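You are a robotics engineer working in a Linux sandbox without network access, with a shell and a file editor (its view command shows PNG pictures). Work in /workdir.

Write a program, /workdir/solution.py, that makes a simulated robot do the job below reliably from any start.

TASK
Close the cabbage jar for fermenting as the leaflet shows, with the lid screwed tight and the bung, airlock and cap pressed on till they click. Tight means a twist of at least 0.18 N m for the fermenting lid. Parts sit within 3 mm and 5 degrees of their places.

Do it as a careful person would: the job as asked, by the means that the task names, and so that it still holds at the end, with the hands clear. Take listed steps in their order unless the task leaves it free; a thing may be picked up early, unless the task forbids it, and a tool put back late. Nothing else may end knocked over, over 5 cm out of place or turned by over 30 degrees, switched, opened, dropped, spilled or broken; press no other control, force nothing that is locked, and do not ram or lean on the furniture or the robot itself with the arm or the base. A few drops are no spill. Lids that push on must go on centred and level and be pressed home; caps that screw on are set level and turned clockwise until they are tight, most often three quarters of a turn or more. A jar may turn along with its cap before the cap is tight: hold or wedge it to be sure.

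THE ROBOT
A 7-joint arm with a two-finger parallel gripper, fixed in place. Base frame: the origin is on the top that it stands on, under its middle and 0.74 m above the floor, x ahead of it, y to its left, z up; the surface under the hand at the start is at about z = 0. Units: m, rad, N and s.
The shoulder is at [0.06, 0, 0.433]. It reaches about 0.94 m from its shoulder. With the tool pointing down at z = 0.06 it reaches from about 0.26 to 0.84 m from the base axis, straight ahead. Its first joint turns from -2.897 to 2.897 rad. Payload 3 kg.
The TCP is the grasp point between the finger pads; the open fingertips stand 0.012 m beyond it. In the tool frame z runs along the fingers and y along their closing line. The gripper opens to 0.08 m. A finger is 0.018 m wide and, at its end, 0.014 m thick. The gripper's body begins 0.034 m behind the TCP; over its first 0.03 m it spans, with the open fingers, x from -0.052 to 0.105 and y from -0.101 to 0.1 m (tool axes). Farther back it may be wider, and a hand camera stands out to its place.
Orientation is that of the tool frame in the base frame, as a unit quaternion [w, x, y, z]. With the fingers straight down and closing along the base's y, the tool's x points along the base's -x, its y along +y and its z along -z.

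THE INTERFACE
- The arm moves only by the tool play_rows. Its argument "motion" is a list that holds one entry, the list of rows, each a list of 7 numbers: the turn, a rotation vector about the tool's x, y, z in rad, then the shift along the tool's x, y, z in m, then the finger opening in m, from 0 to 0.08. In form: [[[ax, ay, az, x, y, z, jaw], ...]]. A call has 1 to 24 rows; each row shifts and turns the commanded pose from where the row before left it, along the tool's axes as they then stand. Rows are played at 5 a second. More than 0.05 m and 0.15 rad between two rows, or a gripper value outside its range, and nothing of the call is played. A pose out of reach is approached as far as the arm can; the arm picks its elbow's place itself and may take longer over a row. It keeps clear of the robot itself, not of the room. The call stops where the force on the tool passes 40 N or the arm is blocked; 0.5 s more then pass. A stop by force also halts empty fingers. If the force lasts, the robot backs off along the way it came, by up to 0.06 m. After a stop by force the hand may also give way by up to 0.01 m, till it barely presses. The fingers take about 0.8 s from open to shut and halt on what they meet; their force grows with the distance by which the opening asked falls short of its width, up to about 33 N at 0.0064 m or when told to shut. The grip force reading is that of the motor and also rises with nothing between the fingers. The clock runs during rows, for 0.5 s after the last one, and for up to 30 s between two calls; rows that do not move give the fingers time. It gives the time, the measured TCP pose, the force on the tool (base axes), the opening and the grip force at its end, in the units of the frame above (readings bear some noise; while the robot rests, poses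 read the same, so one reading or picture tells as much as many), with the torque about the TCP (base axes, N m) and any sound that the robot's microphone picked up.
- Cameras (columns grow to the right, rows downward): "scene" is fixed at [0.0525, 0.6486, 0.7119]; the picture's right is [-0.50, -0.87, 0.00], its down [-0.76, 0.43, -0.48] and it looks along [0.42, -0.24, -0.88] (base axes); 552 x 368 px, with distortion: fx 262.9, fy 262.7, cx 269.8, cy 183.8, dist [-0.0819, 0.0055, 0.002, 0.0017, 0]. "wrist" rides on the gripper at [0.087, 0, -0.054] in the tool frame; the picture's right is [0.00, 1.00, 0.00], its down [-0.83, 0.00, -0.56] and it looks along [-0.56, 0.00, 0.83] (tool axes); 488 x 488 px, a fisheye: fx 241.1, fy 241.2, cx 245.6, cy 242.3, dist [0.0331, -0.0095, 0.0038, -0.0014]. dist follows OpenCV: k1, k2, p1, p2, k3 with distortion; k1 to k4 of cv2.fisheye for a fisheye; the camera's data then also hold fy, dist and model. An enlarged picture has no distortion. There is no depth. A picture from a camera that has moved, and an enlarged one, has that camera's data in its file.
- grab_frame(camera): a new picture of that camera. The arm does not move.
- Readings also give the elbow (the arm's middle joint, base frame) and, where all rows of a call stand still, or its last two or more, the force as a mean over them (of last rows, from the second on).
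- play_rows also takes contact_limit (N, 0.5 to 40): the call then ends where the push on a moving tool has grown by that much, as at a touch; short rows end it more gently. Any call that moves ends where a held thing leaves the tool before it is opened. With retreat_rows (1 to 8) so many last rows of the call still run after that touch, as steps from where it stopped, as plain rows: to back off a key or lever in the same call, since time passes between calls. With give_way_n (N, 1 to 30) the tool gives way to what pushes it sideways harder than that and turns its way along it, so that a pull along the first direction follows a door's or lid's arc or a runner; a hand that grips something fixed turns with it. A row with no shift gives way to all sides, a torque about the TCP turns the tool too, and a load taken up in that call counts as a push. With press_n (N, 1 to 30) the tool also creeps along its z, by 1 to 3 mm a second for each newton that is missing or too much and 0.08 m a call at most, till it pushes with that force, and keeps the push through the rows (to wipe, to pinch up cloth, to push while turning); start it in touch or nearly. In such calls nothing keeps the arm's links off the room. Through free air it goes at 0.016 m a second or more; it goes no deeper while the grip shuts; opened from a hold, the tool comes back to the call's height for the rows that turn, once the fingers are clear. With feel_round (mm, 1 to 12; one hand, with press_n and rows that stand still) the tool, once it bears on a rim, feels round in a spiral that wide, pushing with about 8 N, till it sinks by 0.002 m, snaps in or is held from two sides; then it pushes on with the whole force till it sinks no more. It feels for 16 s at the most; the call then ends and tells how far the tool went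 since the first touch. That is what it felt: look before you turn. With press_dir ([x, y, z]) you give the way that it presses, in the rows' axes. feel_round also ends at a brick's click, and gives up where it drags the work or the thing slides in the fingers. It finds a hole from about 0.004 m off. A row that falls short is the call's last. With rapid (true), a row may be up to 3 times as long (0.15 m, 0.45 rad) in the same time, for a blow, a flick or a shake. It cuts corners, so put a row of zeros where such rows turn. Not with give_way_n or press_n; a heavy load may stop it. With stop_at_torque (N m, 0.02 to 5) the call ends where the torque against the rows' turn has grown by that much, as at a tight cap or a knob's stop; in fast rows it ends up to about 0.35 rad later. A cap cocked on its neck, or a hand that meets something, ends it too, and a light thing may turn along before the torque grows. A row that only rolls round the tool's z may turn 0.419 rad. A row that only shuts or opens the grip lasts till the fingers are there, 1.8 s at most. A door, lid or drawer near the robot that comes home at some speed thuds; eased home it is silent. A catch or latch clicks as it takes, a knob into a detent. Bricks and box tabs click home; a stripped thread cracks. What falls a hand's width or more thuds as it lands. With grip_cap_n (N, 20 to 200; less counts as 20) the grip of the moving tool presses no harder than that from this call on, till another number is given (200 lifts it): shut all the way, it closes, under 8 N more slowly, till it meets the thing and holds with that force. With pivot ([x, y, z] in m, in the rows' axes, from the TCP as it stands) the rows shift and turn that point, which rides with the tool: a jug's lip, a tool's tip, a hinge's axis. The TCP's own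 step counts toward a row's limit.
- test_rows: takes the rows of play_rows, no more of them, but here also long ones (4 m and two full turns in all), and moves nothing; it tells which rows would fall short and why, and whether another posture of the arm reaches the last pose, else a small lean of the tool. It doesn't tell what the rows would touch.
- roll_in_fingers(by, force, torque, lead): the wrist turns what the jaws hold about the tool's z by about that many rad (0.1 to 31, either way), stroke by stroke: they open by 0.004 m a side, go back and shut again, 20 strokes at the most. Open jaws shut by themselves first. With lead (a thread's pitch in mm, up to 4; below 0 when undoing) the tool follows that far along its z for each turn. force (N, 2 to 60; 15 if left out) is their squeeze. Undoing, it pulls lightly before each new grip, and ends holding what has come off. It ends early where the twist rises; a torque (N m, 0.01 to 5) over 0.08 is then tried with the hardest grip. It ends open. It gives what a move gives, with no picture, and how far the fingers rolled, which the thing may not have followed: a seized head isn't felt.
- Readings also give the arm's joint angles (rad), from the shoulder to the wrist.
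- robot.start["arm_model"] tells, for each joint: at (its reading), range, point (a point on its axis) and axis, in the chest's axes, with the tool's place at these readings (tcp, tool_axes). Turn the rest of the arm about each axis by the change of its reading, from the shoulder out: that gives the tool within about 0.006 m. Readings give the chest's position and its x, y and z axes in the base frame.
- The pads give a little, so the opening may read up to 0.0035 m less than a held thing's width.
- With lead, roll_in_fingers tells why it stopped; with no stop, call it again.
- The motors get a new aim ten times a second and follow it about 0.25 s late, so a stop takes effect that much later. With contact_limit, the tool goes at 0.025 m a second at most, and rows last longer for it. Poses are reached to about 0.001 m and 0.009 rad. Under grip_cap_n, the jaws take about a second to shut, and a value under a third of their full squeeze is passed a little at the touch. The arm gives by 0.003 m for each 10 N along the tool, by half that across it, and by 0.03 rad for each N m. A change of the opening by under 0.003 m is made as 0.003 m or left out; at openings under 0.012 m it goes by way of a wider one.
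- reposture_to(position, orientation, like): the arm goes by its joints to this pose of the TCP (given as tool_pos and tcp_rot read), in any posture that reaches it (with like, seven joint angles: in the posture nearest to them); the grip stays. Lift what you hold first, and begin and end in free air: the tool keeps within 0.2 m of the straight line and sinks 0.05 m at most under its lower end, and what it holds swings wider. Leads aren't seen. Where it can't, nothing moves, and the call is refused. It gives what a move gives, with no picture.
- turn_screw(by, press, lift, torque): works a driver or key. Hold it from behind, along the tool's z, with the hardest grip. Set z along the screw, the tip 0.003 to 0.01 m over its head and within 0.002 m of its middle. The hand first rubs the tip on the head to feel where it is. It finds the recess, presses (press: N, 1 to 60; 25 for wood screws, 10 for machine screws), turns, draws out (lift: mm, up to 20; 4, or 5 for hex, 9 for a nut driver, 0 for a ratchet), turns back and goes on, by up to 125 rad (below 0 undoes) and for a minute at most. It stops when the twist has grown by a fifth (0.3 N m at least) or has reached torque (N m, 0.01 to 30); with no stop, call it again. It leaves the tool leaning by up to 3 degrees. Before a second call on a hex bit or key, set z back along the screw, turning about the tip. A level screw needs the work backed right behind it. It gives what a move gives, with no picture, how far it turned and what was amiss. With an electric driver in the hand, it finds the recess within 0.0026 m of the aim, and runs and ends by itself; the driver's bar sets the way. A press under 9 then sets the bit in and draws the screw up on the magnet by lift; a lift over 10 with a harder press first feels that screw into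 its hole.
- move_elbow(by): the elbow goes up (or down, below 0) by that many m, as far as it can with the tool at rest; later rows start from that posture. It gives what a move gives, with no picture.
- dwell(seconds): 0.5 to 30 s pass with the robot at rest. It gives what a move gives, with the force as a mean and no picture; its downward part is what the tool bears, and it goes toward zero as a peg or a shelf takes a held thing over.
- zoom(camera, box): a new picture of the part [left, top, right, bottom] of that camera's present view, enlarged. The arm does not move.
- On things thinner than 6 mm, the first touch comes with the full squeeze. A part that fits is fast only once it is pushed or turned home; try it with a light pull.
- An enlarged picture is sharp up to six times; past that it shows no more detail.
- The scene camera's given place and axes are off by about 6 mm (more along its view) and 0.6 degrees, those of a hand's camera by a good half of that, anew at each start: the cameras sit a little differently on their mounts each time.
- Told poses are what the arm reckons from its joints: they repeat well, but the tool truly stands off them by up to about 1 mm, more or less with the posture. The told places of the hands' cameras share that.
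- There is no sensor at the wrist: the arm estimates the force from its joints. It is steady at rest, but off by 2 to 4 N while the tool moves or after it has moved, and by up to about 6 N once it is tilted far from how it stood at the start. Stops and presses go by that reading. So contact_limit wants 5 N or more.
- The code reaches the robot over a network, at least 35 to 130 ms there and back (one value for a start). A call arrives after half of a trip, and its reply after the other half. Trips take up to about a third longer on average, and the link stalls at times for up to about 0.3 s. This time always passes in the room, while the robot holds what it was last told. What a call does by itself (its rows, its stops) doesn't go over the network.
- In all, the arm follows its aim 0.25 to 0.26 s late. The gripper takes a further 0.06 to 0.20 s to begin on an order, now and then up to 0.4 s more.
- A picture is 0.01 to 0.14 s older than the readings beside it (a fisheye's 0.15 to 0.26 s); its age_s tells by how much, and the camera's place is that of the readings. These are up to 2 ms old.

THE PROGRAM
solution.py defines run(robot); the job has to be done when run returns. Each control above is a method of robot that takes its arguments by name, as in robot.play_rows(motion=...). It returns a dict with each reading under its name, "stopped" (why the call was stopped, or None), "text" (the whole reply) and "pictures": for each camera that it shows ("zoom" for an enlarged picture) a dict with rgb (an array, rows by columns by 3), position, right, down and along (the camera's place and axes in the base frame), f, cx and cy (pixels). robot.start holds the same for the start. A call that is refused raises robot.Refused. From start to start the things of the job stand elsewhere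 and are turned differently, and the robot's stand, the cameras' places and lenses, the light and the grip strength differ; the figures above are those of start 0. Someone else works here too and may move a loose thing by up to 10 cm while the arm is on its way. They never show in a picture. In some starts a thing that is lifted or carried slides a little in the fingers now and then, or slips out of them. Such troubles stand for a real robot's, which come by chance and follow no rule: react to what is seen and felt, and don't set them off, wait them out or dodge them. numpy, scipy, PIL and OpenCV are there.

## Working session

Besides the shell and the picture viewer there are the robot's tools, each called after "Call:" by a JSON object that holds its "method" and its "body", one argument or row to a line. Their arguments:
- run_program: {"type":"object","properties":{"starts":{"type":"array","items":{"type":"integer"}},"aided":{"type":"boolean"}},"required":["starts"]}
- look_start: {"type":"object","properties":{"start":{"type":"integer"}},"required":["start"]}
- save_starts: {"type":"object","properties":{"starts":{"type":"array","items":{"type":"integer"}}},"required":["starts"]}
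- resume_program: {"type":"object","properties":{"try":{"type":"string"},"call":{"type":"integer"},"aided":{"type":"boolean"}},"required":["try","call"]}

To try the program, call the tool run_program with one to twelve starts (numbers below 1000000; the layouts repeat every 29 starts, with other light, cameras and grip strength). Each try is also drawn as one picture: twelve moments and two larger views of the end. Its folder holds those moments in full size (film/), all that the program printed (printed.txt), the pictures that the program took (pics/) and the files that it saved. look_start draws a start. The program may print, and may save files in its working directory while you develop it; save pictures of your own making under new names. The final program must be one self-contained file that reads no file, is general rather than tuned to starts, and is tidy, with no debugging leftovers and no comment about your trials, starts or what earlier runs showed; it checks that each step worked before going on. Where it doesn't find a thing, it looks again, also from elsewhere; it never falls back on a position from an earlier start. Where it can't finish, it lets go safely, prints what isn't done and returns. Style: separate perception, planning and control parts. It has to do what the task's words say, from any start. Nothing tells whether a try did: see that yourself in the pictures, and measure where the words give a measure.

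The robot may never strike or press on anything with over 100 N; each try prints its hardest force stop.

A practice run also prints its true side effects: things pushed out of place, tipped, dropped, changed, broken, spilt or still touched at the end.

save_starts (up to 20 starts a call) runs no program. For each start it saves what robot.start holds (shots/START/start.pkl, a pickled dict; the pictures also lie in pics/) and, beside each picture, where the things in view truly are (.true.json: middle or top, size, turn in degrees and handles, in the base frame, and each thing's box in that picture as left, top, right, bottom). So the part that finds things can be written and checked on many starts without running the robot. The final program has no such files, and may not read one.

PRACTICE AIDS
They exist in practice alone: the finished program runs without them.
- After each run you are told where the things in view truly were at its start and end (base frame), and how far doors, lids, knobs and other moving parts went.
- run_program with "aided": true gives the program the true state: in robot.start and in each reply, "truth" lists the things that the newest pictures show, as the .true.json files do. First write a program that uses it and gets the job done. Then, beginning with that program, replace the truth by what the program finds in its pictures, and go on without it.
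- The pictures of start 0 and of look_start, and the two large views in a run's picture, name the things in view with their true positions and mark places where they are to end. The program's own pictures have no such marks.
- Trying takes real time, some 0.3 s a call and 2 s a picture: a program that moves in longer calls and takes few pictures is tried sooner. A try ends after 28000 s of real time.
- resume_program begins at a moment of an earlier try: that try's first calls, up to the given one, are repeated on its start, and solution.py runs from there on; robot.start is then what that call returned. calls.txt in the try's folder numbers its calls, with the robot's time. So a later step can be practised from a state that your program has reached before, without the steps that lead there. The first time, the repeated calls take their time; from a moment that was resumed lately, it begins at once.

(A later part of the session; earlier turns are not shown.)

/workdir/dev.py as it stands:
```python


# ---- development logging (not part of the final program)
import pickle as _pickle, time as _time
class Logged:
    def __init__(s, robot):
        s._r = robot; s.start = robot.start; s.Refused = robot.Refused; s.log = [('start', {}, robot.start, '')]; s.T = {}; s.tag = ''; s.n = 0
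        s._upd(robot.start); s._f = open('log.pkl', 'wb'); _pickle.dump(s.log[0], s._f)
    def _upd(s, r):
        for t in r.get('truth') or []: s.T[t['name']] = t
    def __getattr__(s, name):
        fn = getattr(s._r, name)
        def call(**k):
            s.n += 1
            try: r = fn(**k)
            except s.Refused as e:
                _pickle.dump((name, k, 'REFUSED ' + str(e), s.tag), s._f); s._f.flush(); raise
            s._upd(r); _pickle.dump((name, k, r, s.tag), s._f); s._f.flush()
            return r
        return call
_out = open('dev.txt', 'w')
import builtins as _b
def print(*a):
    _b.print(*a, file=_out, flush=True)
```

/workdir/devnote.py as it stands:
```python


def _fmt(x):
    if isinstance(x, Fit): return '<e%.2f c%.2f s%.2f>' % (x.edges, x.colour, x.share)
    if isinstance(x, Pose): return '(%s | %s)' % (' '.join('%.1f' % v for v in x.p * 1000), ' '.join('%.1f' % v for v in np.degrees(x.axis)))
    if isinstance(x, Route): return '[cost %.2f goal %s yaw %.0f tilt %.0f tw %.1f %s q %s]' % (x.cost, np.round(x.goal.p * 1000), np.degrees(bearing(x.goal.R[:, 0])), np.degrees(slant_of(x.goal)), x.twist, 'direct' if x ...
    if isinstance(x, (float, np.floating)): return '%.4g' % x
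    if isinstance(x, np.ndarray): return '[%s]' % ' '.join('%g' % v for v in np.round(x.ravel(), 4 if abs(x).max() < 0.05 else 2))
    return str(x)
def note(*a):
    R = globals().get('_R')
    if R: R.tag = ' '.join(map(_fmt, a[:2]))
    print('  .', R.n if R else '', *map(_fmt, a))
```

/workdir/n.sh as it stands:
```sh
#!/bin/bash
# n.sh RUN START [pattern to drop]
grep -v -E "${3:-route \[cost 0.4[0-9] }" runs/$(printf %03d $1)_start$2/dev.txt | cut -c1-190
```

```bash
cd /workdir; for s in 13 14 0 9; do echo "## $s"; ./n.sh 39 $s "route|close look|correction|gripped|=====|calibrated|twist .* False|at mouth" | tail -n +2; done
```

```text
## 13
  . 25 holder (360.0 -255.1 0.1 | 0.0 0.0 57.3) [0.0031 0.0012 0.0076 0.0021 -0.0026 -0.0011]
  . 45 in hand follower disc <e0.86 c0.92 s0.83> shift [0.16 0.14 4.26] turn [0.07 0.11 -0]
  . 50 lowered [-0.22 -0.48 0.31] [0.6, -0.1, -0.6] False
  . 59 neck <e0.52 c0.00 s1.00> (0.4 0.0 -0.4 | 0.0 0.0 57.3)
  . 59 on jar follower disc <e0.81 c0.94 s1.00> (-0.0 -0.9 -0.4 | 0.1 0.0 57.3)
  . 81 in hand weight <e0.94 c0.52 s0.82> shift [-0.97 0.25 -0.1] turn [-0.12 -0.1 -0]
  . 86 lowered [0.08 0.25 -0.43] [2.0, 0.8, -2.1] False
  . 95 neck <e0.52 c0.00 s1.00> (0.4 -0.1 -0.3 | 0.0 0.0 57.3)
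  . 95 on jar weight <e0.90 c0.77 s1.00> (-0.3 0.2 -0.2 | 0.1 -0.0 57.3)
  . 115 in hand rim seal <e0.90 c0.95 s0.77> shift [0.23 -0.27 -0.53] turn [-0.52 0.2 -0.06]
  . 120 lowered [0.47 -0.19 0.04] [0.8, -0.6, 1.6] False
  . 129 on jar rim seal <e0.95 c0.93 s1.00> (-0.6 -0.5 -0.2 | 0.2 0.1 57.3)
  . 149 in hand lid <e0.89 c0.58 s0.86> shift [-0.05 0.22 0.66] turn [-0.02 0.19 0]
  . 154 lowered [-0.19 0.11 7.88] [-2.6, 1.2, -0.6] False
  . 173 twist 2.076 True [0.36 -0.25 0.17] [0.02, 0.11, -0.21]
  . 178 twist 0.03059 True [0.36 -0.26 0.17] [-0.35, 0.16, -0.24]
  . 187 on jar lid <e0.87 c0.81 s1.00> (0.2 0.5 -0.5 | 0.2 0.0 57.3)
  . 207 in hand bung <e0.70 c0.77 s0.89> shift [0.16 0.13 -0.1] turn [-0 0.37 0]
  . 212 lowered [0.14 0.47 7.8] [0.1, -0.1, -0.6] False
  . 213 lowered [0.14 -0.03 7] [1.3, 0.5, -1.3] False
  . 216 in hand bung <e0.70 c0.86 s0.80> shift [-0.43 -0.06 -2.36] turn [0.31 -0.3 0]
  . 221 lowered [0.58 -0.64 7.95] [0.7, -1.0, -1.0] False
  . 222 lowered [0.77 -0.54 7.75] [0.8, -0.8, -1.2] False
  . 225 in hand bung <e0.87 c0.79 s0.79> shift [-0.57 0.15 -1.19] turn [-0.61 -2.19 -0.01]
  . 230 lowered [0.49 0.51 8.56] [0.3, 0.2, -2.4] False
  . 231 lowered [0.09 0.01 7.56] [-0.2, -0.3, -2.0] False
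  . 234 in hand bung <e0.75 c0.84 s0.75> shift [-1.53 -0.23 -1.82] turn [0.8 3.23 0.01]
  . 239 lowered [-0.13 0.79 1.89] [-1.1, -0.9, 0.9] False
  . 240 hard grip 0.0247 42
  . 241 pressed 10 [-0 0.0007 0.0018] [-2.0, 1.2, 8.3] False
  . 242 pressed 15 [0.0001 0.0007 0.0018] [-4.0, 2.6, 14.5] False
  . 243 turned 1.522 [0.0024 0.0015 0.0019] [-0.18, -0.16, 0.01] False
  . 244 turned 1.24 [0.0019 -0.0004 0.0018] [-0.24, -0.15, -0.04] False
  . 245 turned 0.9607 [0.0011 -0.0019 0.0019] [-0.31, -0.02, -0.04] False
  . 246 turned 0.6743 [0.0002 -0.0022 0.0018] [-0.28, 0.02, 0.02] False
  . 247 turned 0.3978 [-0.0013 -0.0026 0.0019] [-0.2, -0.04, 0.07] False
  . 248 turned 0.1157 [-0.0033 -0.0019 0.0016] [-0.35, 0.23, -0.13] False
  . 253 turned 1.53 [0.0004 0.0019 0.0017] [-0.39, -0.46, -0.06] False
  . 254 turned 1.246 [0.001 0.0019 0.0019] [-0.2, -0.31, 0.04] False
  . 255 pressed 20 [0.0011 0.002 0.0018] [-0.7, 4.9, 18.4] False
  . 256 pressed 25 [0.0011 0.002 0.0017] [-2.8, 6.5, 26.5] False
  . 257 pressed 30 [0.0011 0.002 0.0017] [-4.3, 7.7, 32.1] False
  . 258 turned 0.9683 [0.001 0.0019 0.0019] [-0.24, 0.02, 0.01] False
  . 259 turned 0.6863 [0.001 0.001 0.0021] [-0.09, -0.18, -0.18] False
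  . 260 turned 0.4119 [0.0007 -0.0002 0.0019] [-0.07, 0.13, 0.0] False
  . 261 turned 0.1299 [-0.0002 -0.0009 0.0019] [-0.2, -0.1, -0.04] False
  . 266 turned 1.524 [-0.0012 0.0002 0.0018] [-0.14, 0.21, -0.08] False
  . 267 turned 1.242 [-0.0005 0.0002 0.0019] [-0.47, -0.16, 0.04] False
  . 268 turned 0.9624 [-0.0005 -0.0005 0.0018] [-0.33, 0.11, 0.06] False
  . 269 turned 0.6842 [-0.001 -0.0002 0.0018] [-0.55, -0.21, 0.04] False
bung: the bung does not click
  . 278 on jar bung <e0.91 c0.96 s1.00> (-0.4 -0.1 0.5 | 0.1 -0.2 57.3)
  . 287 hard grip 0.0236 40.8
  . 288 pressed 10 [0.0004 -0.0002 0.0002] [-1.2, 2.0, 7.7] False
  . 289 pressed 15 [0.0004 -0.0002 0.0002] [-3.9, 4.3, 17.2] False
  . 290 turned 1.518 [0.0002 0.0009 0.0002] [-0.08, 0.05, -0.02] True
  . 299 on jar bung <e0.81 c0.95 s1.00> (-0.0 0.1 0.2 | 0.1 -0.4 57.3)
  . 352 in hand airlock <e0.85 c0.49 s0.84> shift [0.46 0 0.08] turn [0.01 0.71 -0.01]
  . 357 lowered [0.5 -0.07 1.05] [1.6, 0.8, -0.4] False
  . 369 pressed 10 [0.0003 -0.0005 0] [-2.6, 3.2, 10.4] False
  . 370 pressed 15 [0.0007 -0.0008 -0.0002] [-2.8, 3.6, 15.1] False
  . 371 pressed 20 [0.0008 -0.0006 -0.0011] [-4.3, 5.7, 20.0] True
  . 380 on jar airlock <e0.89 c0.56 s1.00> (0.2 -0.2 0.2 | 0.5 -1.1 57.3)
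  . 400 in hand bell <e0.98 c0.76 s0.76> shift [-0.32 0.2 -0.9] turn [-0.1 -5.73 -0.01]
  . 405 lowered [-0.26 0.12 -0.22] [0.7, 0.2, -0.6] False
  . 414 on jar bell <e0.80 c0.35 s1.00> (-1.6 3.4 0.3 | 0.3 -0.8 57.3)
bell: the bell does not sit right
bell: the hand finds no clear way
bell: the hand finds no clear way
bell: the hand finds no clear way
bell: the hand finds no clear way
Stopped: the bell could not be put on. Not done: bell, cap.
  . 418 cpu 39.46
## 14
  . 25 holder (506.7 145.1 0.4 | 0.0 0.0 57.3) [0.0003 0 0.0049 -0.0055 -0.0036 0.0089]
  . 45 in hand follower disc <e0.79 c0.83 s0.84> shift [0.1 0.23 -1.19] turn [-0.03 0.24 0]
  . 50 lowered [-0.02 -0.1 0.67] [1.2, -0.4, 2.1] False
  . 59 neck <e0.57 c0.00 s1.00> (-0.3 0.2 -0.1 | 0.0 0.0 57.3)
  . 59 on jar follower disc <e0.82 c0.98 s1.00> (-0.1 0.3 -0.2 | -0.0 0.1 57.3)
  . 79 in hand weight <e0.96 c0.62 s0.77> shift [1.1 0.09 -0.99] turn [0.21 0.31 -0]
  . 84 lowered [0.05 0 0.16] [1.1, 0.4, -1.9] False
  . 93 neck <e0.54 c0.00 s1.00> (-0.2 0.1 -0.1 | 0.0 0.0 57.3)
  . 93 on jar weight <e0.90 c0.76 s1.00> (-0.3 -0.1 -0.5 | -0.1 -0.1 57.3)
  . 115 in hand rim seal <e0.94 c0.96 s0.76> shift [0.3 -0.21 -1.06] turn [-0.4 0.31 -0.08]
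  . 120 lowered [-0.02 -0.03 0.71] [1.4, 1.1, 1.5] False
  . 129 on jar rim seal <e0.96 c0.94 s1.00> (0.0 0.1 -0.0 | -0.1 0.2 57.3)
  . 161 in hand lid <e0.79 c0.64 s0.90> shift [0.6 0.39 -1.04] turn [-0.19 0.13 -0]
  . 166 lowered [-0.39 -0.02 8.37] [0.1, 0.4, -0.4] False
  . 185 twist 2.077 True [0.51 0.15 0.17] [-0.13, 0.14, -0.02]
  . 190 twist 0.2926 True [0.51 0.15 0.17] [-0.1, 0.39, 0.01]
  . 199 on jar lid <e0.95 c0.83 s1.00> (-0.0 1.0 0.2 | -0.0 0.0 57.3)
  . 219 in hand bung <e0.70 c0.81 s0.89> shift [-0.41 0.3 0.07] turn [-0.09 -0.12 -0]
  . 224 lowered [0.05 0.6 9.22] [0.9, 0.9, 0.1] False
  . 225 lowered [0.05 0.7 8.92] [1.7, 1.5, 0.0] False
  . 228 in hand bung <e0.72 c0.74 s0.92> shift [-0 0.02 -0.21] turn [-0.11 -0.34 -0]
  . 233 lowered [0.68 0.44 8.9] [2.9, 2.0, 0.2] False
  . 234 lowered [0.68 0.44 8.8] [2.1, 1.5, 1.8] False
  . 237 in hand bung <e0.67 c0.84 s0.87> shift [0.26 -0.05 -0.11] turn [0.21 1.17 -0]
  . 242 lowered [-0.04 0.32 8.3] [2.8, 0.5, -0.2] False
  . 243 lowered [-0.14 0.52 7.6] [2.9, -0.8, -0.1] False
  . 246 in hand bung <e0.72 c0.73 s0.90> shift [-0.25 0.13 -0.72] turn [-0.49 -1.43 -0]
  . 251 lowered [0.83 0.72 7.2] [4.3, 2.0, -1.8] False
  . 252 lowered [0.63 0.31 6.7] [1.3, 1.1, -1.7] False
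  . 255 in hand bung <e0.76 c0.77 s0.89> shift [1.21 -0.02 -1.01] turn [-0.06 5.43 0]
  . 260 lowered [0.59 0.12 5.59] [5.5, 1.1, -2.2] False
  . 261 lowered [0.89 0.22 5.39] [2.5, 1.5, 0.8] False
  . 264 in hand bung <e0.69 c0.73 s0.88> shift [-0.52 -0.04 -0.63] turn [0.16 -1.51 -0.01]
  . 269 lowered [0.27 0.51 7.56] [1.6, 1.2, -0.2] False
  . 270 lowered [0.27 0.51 7.06] [1.2, 0.5, -0.3] False
  . 273 in hand bung <e0.70 c0.94 s0.77> shift [-0.95 -0.1 -0.75] turn [0.33 -0.03 -0.02]
  . 278 lowered [1.33 -0.22 8.07] [2.6, 1.4, -0.4] False
  . 279 lowered [1.33 -0.22 7.77] [0.2, 0.4, 0.3] False
  . 282 in hand bung <e0.71 c0.91 s0.77> shift [0.18 -0.03 0.85] turn [0.19 1.95 -0.02]
  . 287 lowered [0.78 0.9 6.51] [3.2, 2.1, -0.1] False
  . 288 lowered [0.58 0.8 6.41] [2.5, 2.4, -2.2] False
  . 291 in hand bung <e0.72 c0.91 s0.76> shift [-1.65 0.05 -0.71] turn [-0.09 -4.4 0]
  . 296 lowered [-0.32 0.05 7.08] [2.7, 1.2, 0.4] False
  . 297 lowered [-0.22 0.26 6.38] [1.2, 0.5, -0.4] False
  . 300 in hand bung <e0.74 c0.90 s0.76> shift [0.03 0.05 0] turn [-0.23 0.39 0.01]
  . 305 lowered [1.49 -0.04 4.97] [3.9, 3.0, 0.7] False
  . 306 lowered [1.39 -0.04 4.47] [2.4, 1.8, 0.0] False
bung: the bung does not go on
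  . 314 in hand bung <e0.60 c0.96 s0.74> shift [-0.17 -0.07 -1.68] turn [0.23 1.12 -0.01]
  . 338 in hand bung <e0.76 c0.88 s0.79> shift [-0.26 0.24 -0.54] turn [-0.02 -0.19 -0]
  . 343 lowered [-0.3 0.51 7.27] [0.9, 1.1, 1.9] False
  . 344 lowered [0.1 0.41 6.57] [3.0, 0.2, 0.2] False
  . 347 in hand bung <e0.77 c0.91 s0.78> shift [0 0 -0.44] turn [-0.02 2.32 0]
  . 352 lowered [0.6 0.26 6.8] [2.4, 1.3, 0.4] False
  . 353 lowered [0.9 0.46 6.1] [1.9, 2.0, 0.0] False
  . 356 in hand bung <e0.70 c0.90 s0.77> shift [-0.49 0 -0.66] turn [0.09 -1.34 -0]
  . 361 lowered [-0.36 0.53 7.19] [3.5, 1.0, 0.1] False
  . 362 lowered [-0.26 0.83 6.29] [2.7, 1.1, -0.7] False
  . 365 in hand bung <e0.73 c0.93 s0.75> shift [-0.76 0.02 -0.62] turn [-0.09 -1.1 0]
  . 370 lowered [0.6 0.53 4.47] [2.7, 1.7, 0.5] False
  . 371 lowered [0.6 0.53 4.47] [1.1, 0.9, 0.7] False
  . 374 in hand bung <e0.71 c0.88 s0.77> shift [0.85 0.02 -1.79] turn [-0.08 1.74 0]
  . 379 lowered [0.38 -0.14 7.18] [2.2, 1.6, -0.2] False
  . 380 lowered [0.78 0.16 6.68] [2.5, 1.7, 0.4] False
  . 383 in hand bung <e0.71 c0.84 s0.76> shift [-0.73 -0.06 -1.26] turn [0.09 4.26 -0]
  . 388 lowered [0.26 0.55 5.08] [2.1, 1.6, -0.1] False
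  . 389 lowered [0.36 0.75 3.78] [-0.6, 1.7, 0.5] False
  . 392 in hand bung <e0.73 c0.89 s0.76> shift [0.13 0.02 -2.67] turn [0.04 0.88 -0.01]
  . 397 lowered [0.45 -0.93 7.59] [1.4, -0.1, 1.0] False
  . 398 lowered [0.45 -0.93 6.49] [0.8, 0.9, 2.9] False
  . 401 in hand bung <e0.58 c0.85 s0.77> shift [-0.72 -0.74 -0.7] turn [1.07 0.6 -0.1]
  . 406 lowered [-0.43 0.49 8.66] [0.3, 1.9, 2.1] False
  . 407 lowered [-0.33 0.39 8.66] [0.9, 1.0, -0.3] False
  . 410 in hand bung <e0.64 c0.90 s0.76> shift [0.55 -0.11 -0.06] turn [1.13 0.59 -0.17]
  . 415 lowered [-0.2 -0.08 7.85] [0.5, -1.5, 2.2] False
  . 416 lowered [-0.2 -0.18 8.05] [1.9, 0.9, 3.7] False
  . 419 in hand bung <e0.78 c0.85 s0.79> shift [0.17 -0.1 0] turn [0.72 -0.4 -0.1]
  . 424 lowered [-0.4 -0.55 8.64] [2.7, 1.8, 0.4] False
  . 425 lowered [-0.3 -0.55 8.64] [2.3, 1.7, 1.1] False
bung: the bung does not go on
bung: the hand finds no clear way
bung: the hand finds no clear way
bung: the hand finds no clear way
Stopped: the bung could not be put on. Not done: bung, airlock, bell, cap.
  . 427 cpu 36.97
## 0
  . 27 holder (256.1 459.3 -0.1 | 0.0 0.0 57.3) [0.0044 -0.0002 0.0032 -0.0033 0.0043 -0.0032]
  . 59 in hand follower disc <e0.96 c0.71 s0.77> shift [-0.35 0.23 -0.35] turn [0.03 0.3 -0]
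  . 64 lowered [0.09 -0.21 0.16] [-0.3, -1.5, 2.6] False
  . 73 neck <e0.54 c0.00 s1.00> (-0.1 0.2 -0.2 | 0.0 0.0 57.3)
  . 73 on jar follower disc <e0.78 c0.92 s1.00> (0.5 -0.5 -0.0 | -0.1 0.0 57.3)
  . 93 in hand weight <e0.90 c0.53 s0.83> shift [0.17 0.34 0.11] turn [-0.17 -0.34 -0.05]
  . 117 in hand weight <e0.91 c0.14 s0.82> shift [0.27 0.14 -1.02] turn [0.13 0.05 -0]
  . 122 lowered [0.29 0.06 0.47] [0.1, -0.4, -0.9] False
  . 131 neck <e0.51 c0.00 s1.00> (-0.1 -0.0 -0.4 | 0.0 0.0 57.3)
  . 131 on jar weight <e0.66 c0.75 s1.00> (0.2 -0.9 -0.4 | -0.6 -0.6 57.3)
  . 151 in hand rim seal <e0.88 c0.98 s0.73> shift [0.44 0.67 -0.33] turn [-0.02 0.09 0.12]
  . 156 lowered [0.08 0.09 6.25] [-0.2, -0.6, 1.0] False
  . 157 lowered [-0.32 -0.01 0.85] [-0.2, 3.2, 3.1] False
  . 166 on jar rim seal <e0.94 c0.94 s1.00> (-0.0 -0.3 0.0 | 0.0 0.1 57.3)
  . 186 in hand lid <e0.85 c0.60 s0.90> shift [0.11 0.14 -0.55] turn [0.11 0.25 -0]
  . 191 lowered [0.13 0.46 7.79] [-2.3, -1.7, 2.4] False
  . 210 twist 2.095 True [0.26 0.46 0.17] [0.3, 0.15, 0.09]
  . 215 twist 0.07023 True [0.26 0.46 0.17] [0.03, 0.27, -0.09]
  . 224 on jar lid <e0.84 c0.82 s1.00> (-0.1 0.1 -0.7 | -0.2 -0.1 57.3)
  . 244 in hand bung <e0.69 c0.67 s0.78> shift [-3.83 0.17 2.19] turn [-0.07 0.07 -0]
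  . 249 lowered [-0.1 -0.2 6.28] [-0.2, 0.5, 3.3] False
  . 250 lowered [0.1 -0 5.28] [0.8, 0.1, 2.3] False
  . 253 in hand bung <e0.85 c0.71 s0.89> shift [-0.2 -0.03 -3.09] turn [0.21 -8.79 0.01]
  . 258 lowered [0.67 0.36 7.2] [1.0, 1.5, -1.0] False
  . 259 lowered [0.57 -0.04 6.7] [2.3, -0.9, -1.0] False
  . 262 in hand bung <e0.85 c0.84 s0.83> shift [-0.31 0.16 -0.54] turn [-0.3 -1.51 -0.05]
  . 267 lowered [-0.19 0.52 7.51] [-0.2, -0.1, 0.4] False
  . 268 lowered [-0.29 0.42 6.41] [-0.9, 0.2, 0.7] False
  . 271 in hand bung <e0.80 c0.81 s0.81> shift [0.54 -0.2 -0.51] turn [0.52 1.8 0.09]
  . 276 lowered [0.33 0.57 7.77] [-0.3, -0.8, 2.8] False
  . 277 lowered [0.13 0.67 7.67] [0.7, 0.7, 1.5] False
  . 280 in hand bung <e0.80 c0.95 s0.75> shift [-1.45 0.09 -1.42] turn [-0.25 -4.73 -0.05]
  . 285 lowered [-0.06 0.67 7.95] [1.0, -1.1, 1.0] False
  . 286 lowered [-0.56 0.27 5.45] [1.4, -1.0, 2.4] False
  . 289 in hand bung <e0.74 c0.78 s0.78> shift [1.45 0.23 -3.08] turn [-1.18 -0.76 -0.28]
  . 294 lowered [-1.01 0.75 7.39] [-0.5, -1.0, 3.2] False
  . 295 lowered [-1.01 0.75 7.79] [-2.0, -1.0, 3.4] False
  . 298 in hand bung <e0.75 c0.84 s0.75> shift [0.04 -0.07 -0.96] turn [0.62 0.06 0.16]
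  . 303 lowered [0.52 -0.67 8.58] [0.7, 0.6, 2.6] False
  . 304 lowered [0.52 -0.47 8.48] [0.7, 1.0, 2.4] False
  . 307 in hand bung <e0.83 c0.87 s0.73> shift [-0.77 -0.01 -0.98] turn [0.03 -2.42 0.01]
  . 312 lowered [-0.72 0.81 6.01] [-0.4, 1.5, 1.0] False
  . 313 lowered [-0.72 0.71 6.01] [0.6, -0.2, 2.5] False
  . 316 in hand bung <e0.47 c0.69 s0.77> shift [-1.28 -0.01 -5.28] turn [-0.03 -4.69 -0.01]
  . 321 lowered [0.6 -0.1 11.33] [0.3, -0.4, 2.0] False
  . 322 lowered [0.6 -0.2 11.33] [-0.3, -0.2, 2.6] False
  . 325 in hand bung <e0.85 c0.72 s0.82> shift [-1.95 0.2 -1.71] turn [-0.48 -10.85 -0.24]
  . 330 lowered [0.66 0.01 12.23] [-0.8, -1.3, 0.6] False
  . 331 lowered [0.96 -0.19 12.13] [0.2, -2.0, 2.3] False
bung: the bung does not go on
bung: the hand finds no clear way
bung: the hand finds no clear way
bung: the hand finds no clear way
bung: the hand finds no clear way
Stopped: the bung could not be put on. Not done: bung, airlock, bell, cap.
  . 333 cpu 34.4
## 9
  . 25 holder (434.8 73.9 -0.0 | 0.0 0.0 57.3) [-0.0005 0.0016 -0.0024 -0.0004 0.0057 -0]
  . 45 in hand follower disc <e0.87 c0.56 s0.78> shift [-0.32 0.14 -0.89] turn [0.05 -0.19 0]
  . 50 lowered [-0.06 0.31 0.5] [1.0, -0.5, 3.3] False
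  . 59 neck <e0.47 c0.00 s1.00> (0.0 0.0 -1.0 | 0.0 0.0 57.3)
  . 59 on jar follower disc <e0.70 c0.94 s1.00> (-1.0 -0.2 -0.9 | 0.3 -0.0 57.3)
  . 79 in hand weight <e0.93 c0.45 s0.78> shift [0.5 0.06 -0.64] turn [0.22 0.13 -0]
  . 84 lowered [0.04 0.48 -0.41] [-0.2, -0.4, -1.0] False
  . 93 neck <e0.50 c0.00 s1.00> (0.1 0.3 -0.8 | 0.0 0.0 57.3)
  . 93 on jar weight <e0.87 c0.76 s1.00> (0.2 0.1 -0.9 | 0.2 0.2 57.3)
rim seal: the fingers shut to 0 mm, which is not the rim seal
  . 113 gone rim seal <e0.24 c0.06 s1.00>
rim seal: the hand did not get where it was sent (stopped in row 5: the held thing left the tool; the commanded pose is now the measured one)
  . 153 in hand rim seal <e0.98 c0.97 s0.74> shift [0 -0.35 0.1] turn [0.05 -0.06 -0.01]
  . 158 lowered [0.48 -0.05 7.06] [0.1, 0.4, -0.5] False
  . 159 lowered [-0.52 0.15 0.36] [0.5, -0.6, 0.8] False
  . 168 on jar rim seal <e0.90 c0.94 s1.00> (-0.3 0.2 -0.9 | 0.0 0.1 57.3)
  . 188 in hand lid <e0.95 c0.68 s0.84> shift [-0.07 0.09 2.61] turn [0.16 0.12 -0]
  . 193 lowered [0.31 -0.05 7.54] [-0.8, -0.1, 1.7] False
  . 212 twist 2.313 True [0.43 0.08 0.17] [0.02, 0.71, -0.38]
  . 217 twist 0.007198 True [0.44 0.07 0.17] [-0.03, 0.13, -0.19]
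  . 226 on jar lid <e0.64 c0.81 s1.00> (-0.0 -0.1 -0.8 | -0.2 -0.0 57.3)
  . 247 in hand bung <e0.74 c0.70 s0.80> shift [-0.81 0.11 0.05] turn [0.21 -0.32 -0.03]
  . 252 lowered [0.49 0.2 7.65] [0.7, 0.0, 2.2] False
  . 253 lowered [0.29 0.2 5.65] [-0.6, 0.0, 1.0] False
  . 256 in hand bung <e0.75 c0.56 s0.75> shift [-1.97 0.08 -2.86] turn [-0.11 -1.94 0.01]
  . 261 lowered [1.16 0.61 9.37] [1.3, -0.3, 0.6] False
  . 262 lowered [0.66 -0.29 6.27] [1.0, -1.0, 2.2] False
  . 265 in hand bung <e0.75 c0.54 s0.76> shift [-1.95 0.06 -0.85] turn [-0.07 -3.74 0]
  . 270 lowered [-0.54 -0.36 7.96] [1.3, 0.0, 0.4] False
  . 271 lowered [0.27 0.34 6.86] [3.7, 1.7, 0.9] False
  . 274 in hand bung <e0.79 c0.79 s0.76> shift [-1.52 -0.04 -1.16] turn [0.08 -5.54 0]
  . 279 lowered [-0.53 -0.89 6.76] [0.0, -0.7, 1.1] False
  . 280 lowered [-0.23 -0.79 5.86] [0.7, -0.4, 2.0] False
  . 283 in hand bung <e0.74 c0.83 s0.77> shift [-1.28 0.01 -1.99] turn [-0.03 -3.06 -0]
  . 288 lowered [0.43 0.07 6.74] [2.1, -0.2, 1.7] False
  . 289 lowered [0.43 0.17 5.44] [2.2, 0.8, 1.3] False
  . 292 in hand bung <e0.74 c0.92 s0.73> shift [-0.16 -0.05 -2.4] turn [0.09 -1.39 0.01]
  . 297 lowered [-0.72 0.55 7.17] [-0.7, 1.0, 1.5] False
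  . 298 lowered [-0.42 0.65 5.67] [-1.0, 0.1, 3.3] False
  . 301 in hand bung <e0.73 c0.93 s0.74> shift [-1.66 -0.09 -1.78] turn [0.11 4.03 0.02]
  . 306 lowered [0.01 0.73 7.51] [2.1, 1.1, 0.4] False
  . 307 lowered [0.31 0.73 7.11] [1.4, -0.3, 0.5] False
  . 310 in hand bung <e0.69 c0.65 s0.84> shift [0.39 0 -4.59] turn [0.15 -6.48 0.02]
  . 315 lowered [-0.31 0.04 12.08] [-0.3, 0.2, 5.1] False
  . 316 lowered [-0.71 0.64 12.48] [0.7, -0.1, 2.5] False
  . 319 in hand bung <e0.60 c0.81 s0.84> shift [-0.19 -0.02 0.07] turn [0.06 -0.13 0.01]
  . 324 lowered [-0.23 0.27 11.94] [0.6, -0.5, 2.5] False
  . 325 lowered [-0.43 0.87 11.84] [0.8, -0.7, 2.8] False
  . 328 in hand bung <e0.65 c0.84 s0.84> shift [-0.06 -0 0.04] turn [-0.0078 -0.025 -0.001]
  . 333 lowered [-0.23 0.45 11.72] [1.3, 0.5, 2.4] False
  . 334 lowered [-0.43 0.95 11.51] [0.4, -0.1, 2.2] False
bung: the bung does not go on
bung: the hand finds no clear way
bung: the hand finds no clear way
bung: the hand finds no clear way
bung: the hand finds no clear way
Stopped: the bung could not be put on. Not done: bung, airlock, bell, cap.
  . 336 cpu 33.72
```

```bash
cd /workdir; ls; wc -l src/*.py; cat build.sh; cat src/00_head.py src/10_things.py
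```

```text
body.py
build.sh
collect.py
colstat.py
data.py
dev.py
dev.txt
devnote.py
devrun.py
dv.py
ed.py
kin0.py
lg.py
lib0.py
meas.py
meas2.py
meas3.py
n.sh
pics
prof.py
runs
sh.py
shots
show.py
solution.py
src
start0
t1.py
t10.py
t11.py
t12.py
t13.py
t14.py
t15.py
t16.py
t17.py
t18.py
t19.py
t2.py
t20.py
t21.py
t22.py
t23.py
t24.py
t3.py
t4.py
t5.py
t6.py
t7.py
t8.py
t9.py
tmp
tools.py
top.py
x1.py
x2.py
x3.py
  121 src/00_head.py
  220 src/10_things.py
  331 src/20_see.py
  273 src/21_find.py
   96 src/30_kin.py
  265 src/31_plan.py
  155 src/40_arm.py
  343 src/50_job.py
 1804 total
#!/bin/bash
cd /workdir
if [ "$1" = final ]; then python strip.py > solution.py; else cat src/*.py dev.py devnote.py $1 devrun.py > solution.py; fi
python -c "import solution"
"""Close the cabbage jar for fermenting, in the order of the leaflet.

Sections: shared geometry, perception, planning, control, and the job itself.
Lengths are in metres unless they pass through mm(); poses are in the base frame.
"""
import copy
import functools
import itertools
import re
from dataclasses import dataclass, replace

import cv2
import numpy as np
from scipy import ndimage
from scipy.optimize import least_squares
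from scipy.spatial.transform import Rotation

# ======================================================================================
# Shared geometry
# ======================================================================================

X, Y, Z = np.eye(3)


class Trouble(Exception):
    """A step did not work out; the message says what was seen or felt."""


def mm(*values):
    return np.squeeze(np.array(values, float)) / 1000.0


def norm(v):
    return np.linalg.norm(v, axis=-1)


def unit(v):
    return v / np.maximum(norm(v), 1e-12)[..., None]


def flat(v):
    return np.asarray(v, float) * (1, 1, 0)


def heading(angle):
    return np.stack([np.cos(angle), np.sin(angle), np.zeros_like(angle, float)], -1)


def bearing(v):
    return np.arctan2(v[..., 1], v[..., 0])


def wrap(angle):
    return (angle + np.pi) % (2 * np.pi) - np.pi


def turn(vector):
    return Rotation.from_rotvec(vector).as_matrix()


def turn_vector(matrix):
    return Rotation.from_matrix(matrix).as_rotvec()


def turn_between(a, b):
    """The shortest turn that takes the unit vector a to the unit vector b."""
    axis = np.cross(a, b)
    if norm(axis) < 1e-9:
        axis = np.cross(a, X if abs(a[0]) < 0.9 else Y)
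    return turn(unit(axis) * np.arccos(np.clip(a @ b, -1, 1)))


def hand_down(yaw, tilt=0.0):
    """Tool axes with the camera side towards yaw; a positive tilt lifts the camera."""
    x = heading(yaw)
    return np.stack([x, np.cross(-Z, x), -Z], 1) @ turn(Y * tilt)


class Pose:
    """A place and a set of axes (the columns of R)."""

    def __init__(self, p=(0, 0, 0), R=None):
        self.p = np.array(p, float)
        self.R = np.eye(3) if R is None else np.array(R, float)

    def __matmul__(self, other):
        if isinstance(other, Pose):
            return Pose(self.p + self.R @ other.p, self.R @ other.R)
        return np.asarray(other) @ self.R.T + self.p

    def __add__(self, shift):
        return Pose(self.p + shift, self.R)

    @property
    def axis(self):
        return self.R[:, 2]

    @property
    def lean(self):
        return np.arccos(np.clip(self.R[2, 2], -1, 1))

    def inverse(self):
        return Pose(-self.p @ self.R, self.R.T)

    def local(self, points):
        return (points - self.p) @ self.R

    def at_height(self, z):
        return Pose((self.p[0], self.p[1], z), self.R)

    def turned(self, vector, about=None):
        """This pose after a turn (base axes) about a point, by default its own place."""
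        about = self.p if about is None else about
        return Pose(about + turn(vector) @ (self.p - about), turn(vector) @ self.R)

    def towards(self, other, share):
        return Pose(self.p + share * (other.p - self.p),
                    self.R @ turn(share * turn_vector(self.R.T @ other.R)))

    def gap(self, other):
        return norm(other.p - self.p), norm(turn_vector(self.R.T @ other.R))


class Box:
    def __init__(self, low, high, pose=None):
        low, high = np.array(low, float), np.array(high, float)
        self.half = (high - low) / 2
        self.pose = (pose or Pose()) @ Pose((high + low) / 2)

    def moved(self, pose):
        return Box(-self.half, self.half, pose @ self.pose)

    def distance(self, points):
        excess = abs(self.pose.local(points)) - self.half
        return norm(np.maximum(excess, 0)) + np.minimum(excess.max(-1), 0)

    def hides(self, points, eye):
        """Whether the way from each point to the eye passes through this solid's box."""
        start = self.pose.local(points)
        way = self.pose.local(eye) - start + 1e-12
        a, b = (-self.half - start) / way, (self.half - start) / way
        return np.maximum(np.minimum(a, b).max(-1), 0) < np.minimum(np.maximum(a, b).min(-1), 1)

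    def skin(self, spacing):
        """Points all over the surface."""
        ticks = [np.linspace(-h, h, int(np.ceil(2 * h / spacing)) + 1) for h in self.half]
        points = np.stack(np.meshgrid(*ticks), -1).reshape(-1, 3)
        return self.pose @ points[(abs(points) >= self.half - 1e-9).any(1)]


class Tube(Box):
    """A cylinder along z, solid or with a bore."""

    def __init__(self, bottom, top, radius, bore=0.0, pose=None):
        super().__init__((-radius, -radius, bottom), (radius, radius, top), pose)
        self.radius, self.bore = radius, bore

    def moved(self, pose):
        return Tube(-self.half[2], self.half[2], self.radius, self.bore, pose @ self.pose)

    def distance(self, points):
        local = self.pose.local(points)
        r = norm(local[..., :2])
        across = np.maximum(r - self.radius, self.bore - r if self.bore else -np.inf)
        along = abs(local[..., 2]) - self.half[2]
        return (np.hypot(np.maximum(across, 0), np.maximum(along, 0))
                + np.minimum(np.maximum(across, along), 0))

    def skin(self, spacing):
        count = max(6, int(np.ceil(2 * np.pi * self.radius / spacing)))
        ring = self.radius * heading(np.arange(count) * 2 * np.pi / count)
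        heights = np.linspace(-1, 1, int(np.ceil(2 * self.half[2] / spacing)) + 1) * self.half[2]
        return self.pose @ np.concatenate([ring + z * Z for z in heights])


def distance(solids, points):
    nearest = np.full(np.shape(points)[:-1], np.inf)
    for solid in solids:
        nearest = np.minimum(nearest, solid.distance(points))
    return nearest


def circle(radius, z, centre=(0, 0)):
    """Points and tangents of a level circle, given in mm."""
    angles = np.linspace(0, 2 * np.pi, int(np.clip(2.5 * radius, 24, 72)), endpoint=False)
    return mm(*centre, z) + mm(radius) * heading(angles), heading(angles + np.pi / 2)


def segment(start, end, count):
    """Points and tangents along a straight edge, given in mm; its very ends are left out."""
    start, end = mm(start, end)
    points = start + np.linspace(0.08, 0.92, count)[:, None] * (end - start)
    return points, np.tile(unit(end - start), (count, 1))


def polygon(*corners, count):
    return [segment(a, b, count) for a, b in zip(corners, corners[1:] + corners[:1])]


def rectangle(half_x, half_y, z, x=0.0, count=16):
    return polygon(*[(x + i * half_x, j * half_y, z)
                     for i, j in ((1, 1), (-1, 1), (-1, -1), (1, -1))], count=count)


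@dataclass(eq=False)
class Shape:
    """A rigid thing: its solids, the lines that show on it, and its colour.

    The colour is a range for log(R/G), log(B/G) and log(G), each less the table top's value.
    """
    solids: list
    lines: list
    colour: tuple = None

    def at(self, pose):
        return [solid.moved(pose) for solid in self.solids]

    @property
    def size(self):
        return max(norm(points).max() for points, _ in self.lines)


def turned_shape(sections, rims, colour):
    """A round thing from sections (bottom, top, radius, bore) and rims (radius, z), in mm."""
    return Shape([Tube(*mm(*section)) for section in sections],
                 [circle(*rim) for rim in rims], colour)


WOOD = ((-0.10, 0.10), (-0.20, 0.16), (-1.0, 0.7))
KRAUT = ((-0.42, -0.15), (-0.15, 0.22), (-0.4, 0.8))
SHADOW = ((-0.3, 0.5), (-0.4, 0.6), (-4.0, -0.85))

HOLDER = Shape(
    [Box(mm(-70, -70, 0), mm(70, 70, 30))],
    rectangle(70.2, 70.2, 30.3)
    + [circle(5.4, 31.5, centre) for centre in itertools.product((-59.4, 59.4), repeat=2)],
    ((-0.12, 0.35), (0.05, 0.5), (-2.2, -0.45)))
GLASS = Shape([Box(mm(-47, -47, 10), mm(47, 47, 118)), Tube(*mm(118, 148, 43, 36.5))], [])
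NECK = turned_shape([(140, 148, 39.6, 36.7)], [(39.6, 148), (36.7, 148)], None)
BLOCK = Shape(
    [Box(mm(-65, -30, 0), mm(65, 30, 22))],
    rectangle(65, 30, 22) + rectangle(7.5, 7.5, 22, -35, 5) + rectangle(5, 5, 22, 35, 5))
LEAFLET = Shape(
    [Box(mm(-210, 0, 0), mm(210, 2, 282), Pose(R=turn(Z * side)) @ Pose(mm(0, -96.5, 0), turn(-X * 0.349)))
     for side in (0, np.pi)],
    polygon((-210, -96.5, 0), (210, -96.5, 0), (210, 0, 265), (-210, 0, 265), count=24),
    ((-0.30, -0.10), (0.18, 0.48), (-0.9, 0.7)))


@dataclass(eq=False)
class Part:
    """A part of the kit. Its frame sits in the middle of its foot, z along its axis."""
    name: str
    shape: Shape
    seat: float            # height of its foot in the closed jar
    mouth: float           # height of its foot where it first meets what it goes on
    grip: float            # how far above its foot the TCP takes it
    floor: float           # the fingertips stay higher above its foot than this
    width: float           # what the fingers close on
    squeeze: float         # opening asked for while it is held
    offset: float = 0.0    # from its axis to the place where it is gripped
    play: float = 0.003    # before it is made fast, it may stand this high above its seat
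    drop: float = 0.0      # it is let go this far above its seat
    ease: float = 0.012    # and the fingers then open by this much
    base: "Part" = None    # the part that it is centred on, if that is not the jar itself
    slant: float = 0.0     # the hand's best tilt while it puts the part on
    twist: tuple = (0.0,)  # how far the hand should be free to turn it there, best first

    @property
    def radius(self):
        return max(solid.radius for solid in self.shape.solids)

    @property
    def height(self):
        return max(solid.pose.p[2] + solid.half[2] for solid in self.shape.solids)

    def middle(self, pose):
        return pose @ (Z * self.height / 2)


DISC = Part("follower disc", turned_shape(
    [(0, 4, 34), (4, 47, 6), (47, 49, 4)], [(34, 0), (34, 4), (4, 49)],
    ((-0.29, -0.13), (0.24, 0.48), (-0.3, 0.9))),
    *mm(95, 148, 41, 12, 12, 0), ease=0.009)
WEIGHT = Part("weight", turned_shape(
    [(0, 20, 32, 7), (20, 40, 14, 7)], [(32, 0), (32, 20), (14, 40), (7, 40)],
    ((-0.72, -0.28), (0.46, 0.80), (-1.3, 0.3))),
    *mm(99, 148, 42, 22, 28, 0), drop=0.001, ease=0.004, base=DISC)
SEAL = Part("rim seal", turned_shape(
    [(0, 11, 43, 34)], [(43, 0), (43, 11), (34, 0), (34, 11)],
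    ((0.25, 1.4), (-0.35, 0.35), (-1.8, 0.3))),
    *mm(140, 148, 16, 3, 9, 0, 38.5))
LID = Part("lid", turned_shape(
    [(0, 24.1, 47.5), (24.1, 40.8, 21.8, 7.9), (40.8, 42, 21, 9.3)],
    [(47.5, 0), (47.5, 24.1), (7.9, 40.8)],
    ((-1.0, -0.42), (-0.05, 0.40), (-1.5, 0.3))),
    *mm(130, 151, 40.5, 27, 44, 0), play=0.0105, twist=(2.5, 1.5, 0.9))
BUNG = Part("bung", turned_shape(
    [(0, 9.2, 7.4), (9.2, 20, 12.5, 4.7), (20, 21.2, 12.5, 6)],
    [(7, 0), (12.5, 9.2), (12.5, 21.2), (4.7, 20)],
    ((-0.45, 0.02), (0.08, 0.75), (-4.0, -0.7))),
    *mm(162.6, 172, 25, 12, 25, 21.5), base=LID, twist=(1.8, 0.9))
AIRLOCK = Part("airlock", turned_shape(
    [(0, 17, 4.25), (17, 20, 8), (20, 23, 11), (23, 26, 14), (26, 79, 17)],
    [(3.3, 0), (8, 17), (17, 26), (17.1, 51), (17.1, 52.1), (17, 79), (14.8, 79)],
    ((-0.48, -0.22), (0.30, 0.62), (-0.35, 0.9))),
    *mm(167, 184, 59, 30, 34, 28), base=BUNG, slant=-0.8)
BELL = Part("bell", turned_shape(
    [(0, 30.4, 11.5)], [(11.5, 0), (11.4, 30.4)],
    ((-0.08, 0.4), (-3.5, -0.25), (-1.5, 0.8))),
    *mm(202, 246, 33, 20, 23, 17), drop=0.026, base=AIRLOCK)
CAP = Part("cap", turned_shape(
    [(0, 14.5, 20)], [(20, 0), (19.9, 14.5)],
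    ((-1.3, -0.38), (0.74, 1.5), (-1.5, 0.4))),
    *mm(235, 246, 15, 2, 40, 33), base=AIRLOCK)
PARTS = (DISC, WEIGHT, SEAL, LID, BUNG, AIRLOCK, BELL, CAP)

PEDESTAL = [Box(mm(-95, -90, 100), mm(130, 90, 240)), Tube(*mm(100, 480, 75), pose=Pose(mm(60, 0, 0)))]
STAND = PEDESTAL + [Box(mm(-195, -125, 75), mm(143, 220, 100)), Tube(*mm(100, 900, 30), pose=Pose(mm(-150, 170, 0)))]
CAMERA = Pose(mm(86.6, 0, -53.9), turn(-Y * 0.5972) @ turn(Z * np.pi / 2))
OPEN_PADS = Shape(
    [Box(mm(-8.2, y, -5.9), mm(9.3, y + 9.2, 9)) for y in (40, -49.2)],
    [segment(np.multiply(a, (1, side, 1)), np.multiply(b, (1, side, 1)), 8) for side in (1, -1)
     for a, b in (((9.3, 42, 9), (9.3, 47.5, 9)), ((9.3, 49.2, 8), (9.3, 49.2, -5)),
                  ((9.3, 42, -5.9), (9.3, 47.5, -5.9)), ((-8.2, 41.5, -5.9), (-8.2, 47.5, -5.9)),
                  ((7, 48, -5.9), (-8, 48, -5.9)))],
    ((-0.5, 0.3), (-0.4, 0.7), (-4.0, -0.6)))
HAND_BODY = [Box(mm(-32, -101, -100), mm(32, 101, -34)),
             Box(mm(-52, -22, -100), mm(-20, 22, -45)),
             Box(mm(30, -12, -112), mm(80, 12, -66)),
             Box(mm(68, -22, -92), mm(116, 22, -40)),
             Box(mm(-24, -92, -142), mm(24, 92, -100)),
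             Tube(*mm(-160, -100, 46))]


def fingers(opening):
    """The two fingers, in the tool frame; they widen towards the hand."""
    steps = ((-9, 12, 0, 14, 9), (-18, -9, 2, 22, 10), (-34, -18, 6, 33, 11))
    return [Box(mm(-half, inner, bottom), mm(half, outer, top),
                Pose(side * Y * opening / 2, turn(Z * np.pi * (side < 0))))
            for side in (1, -1) for bottom, top, inner, outer, half in steps]
```

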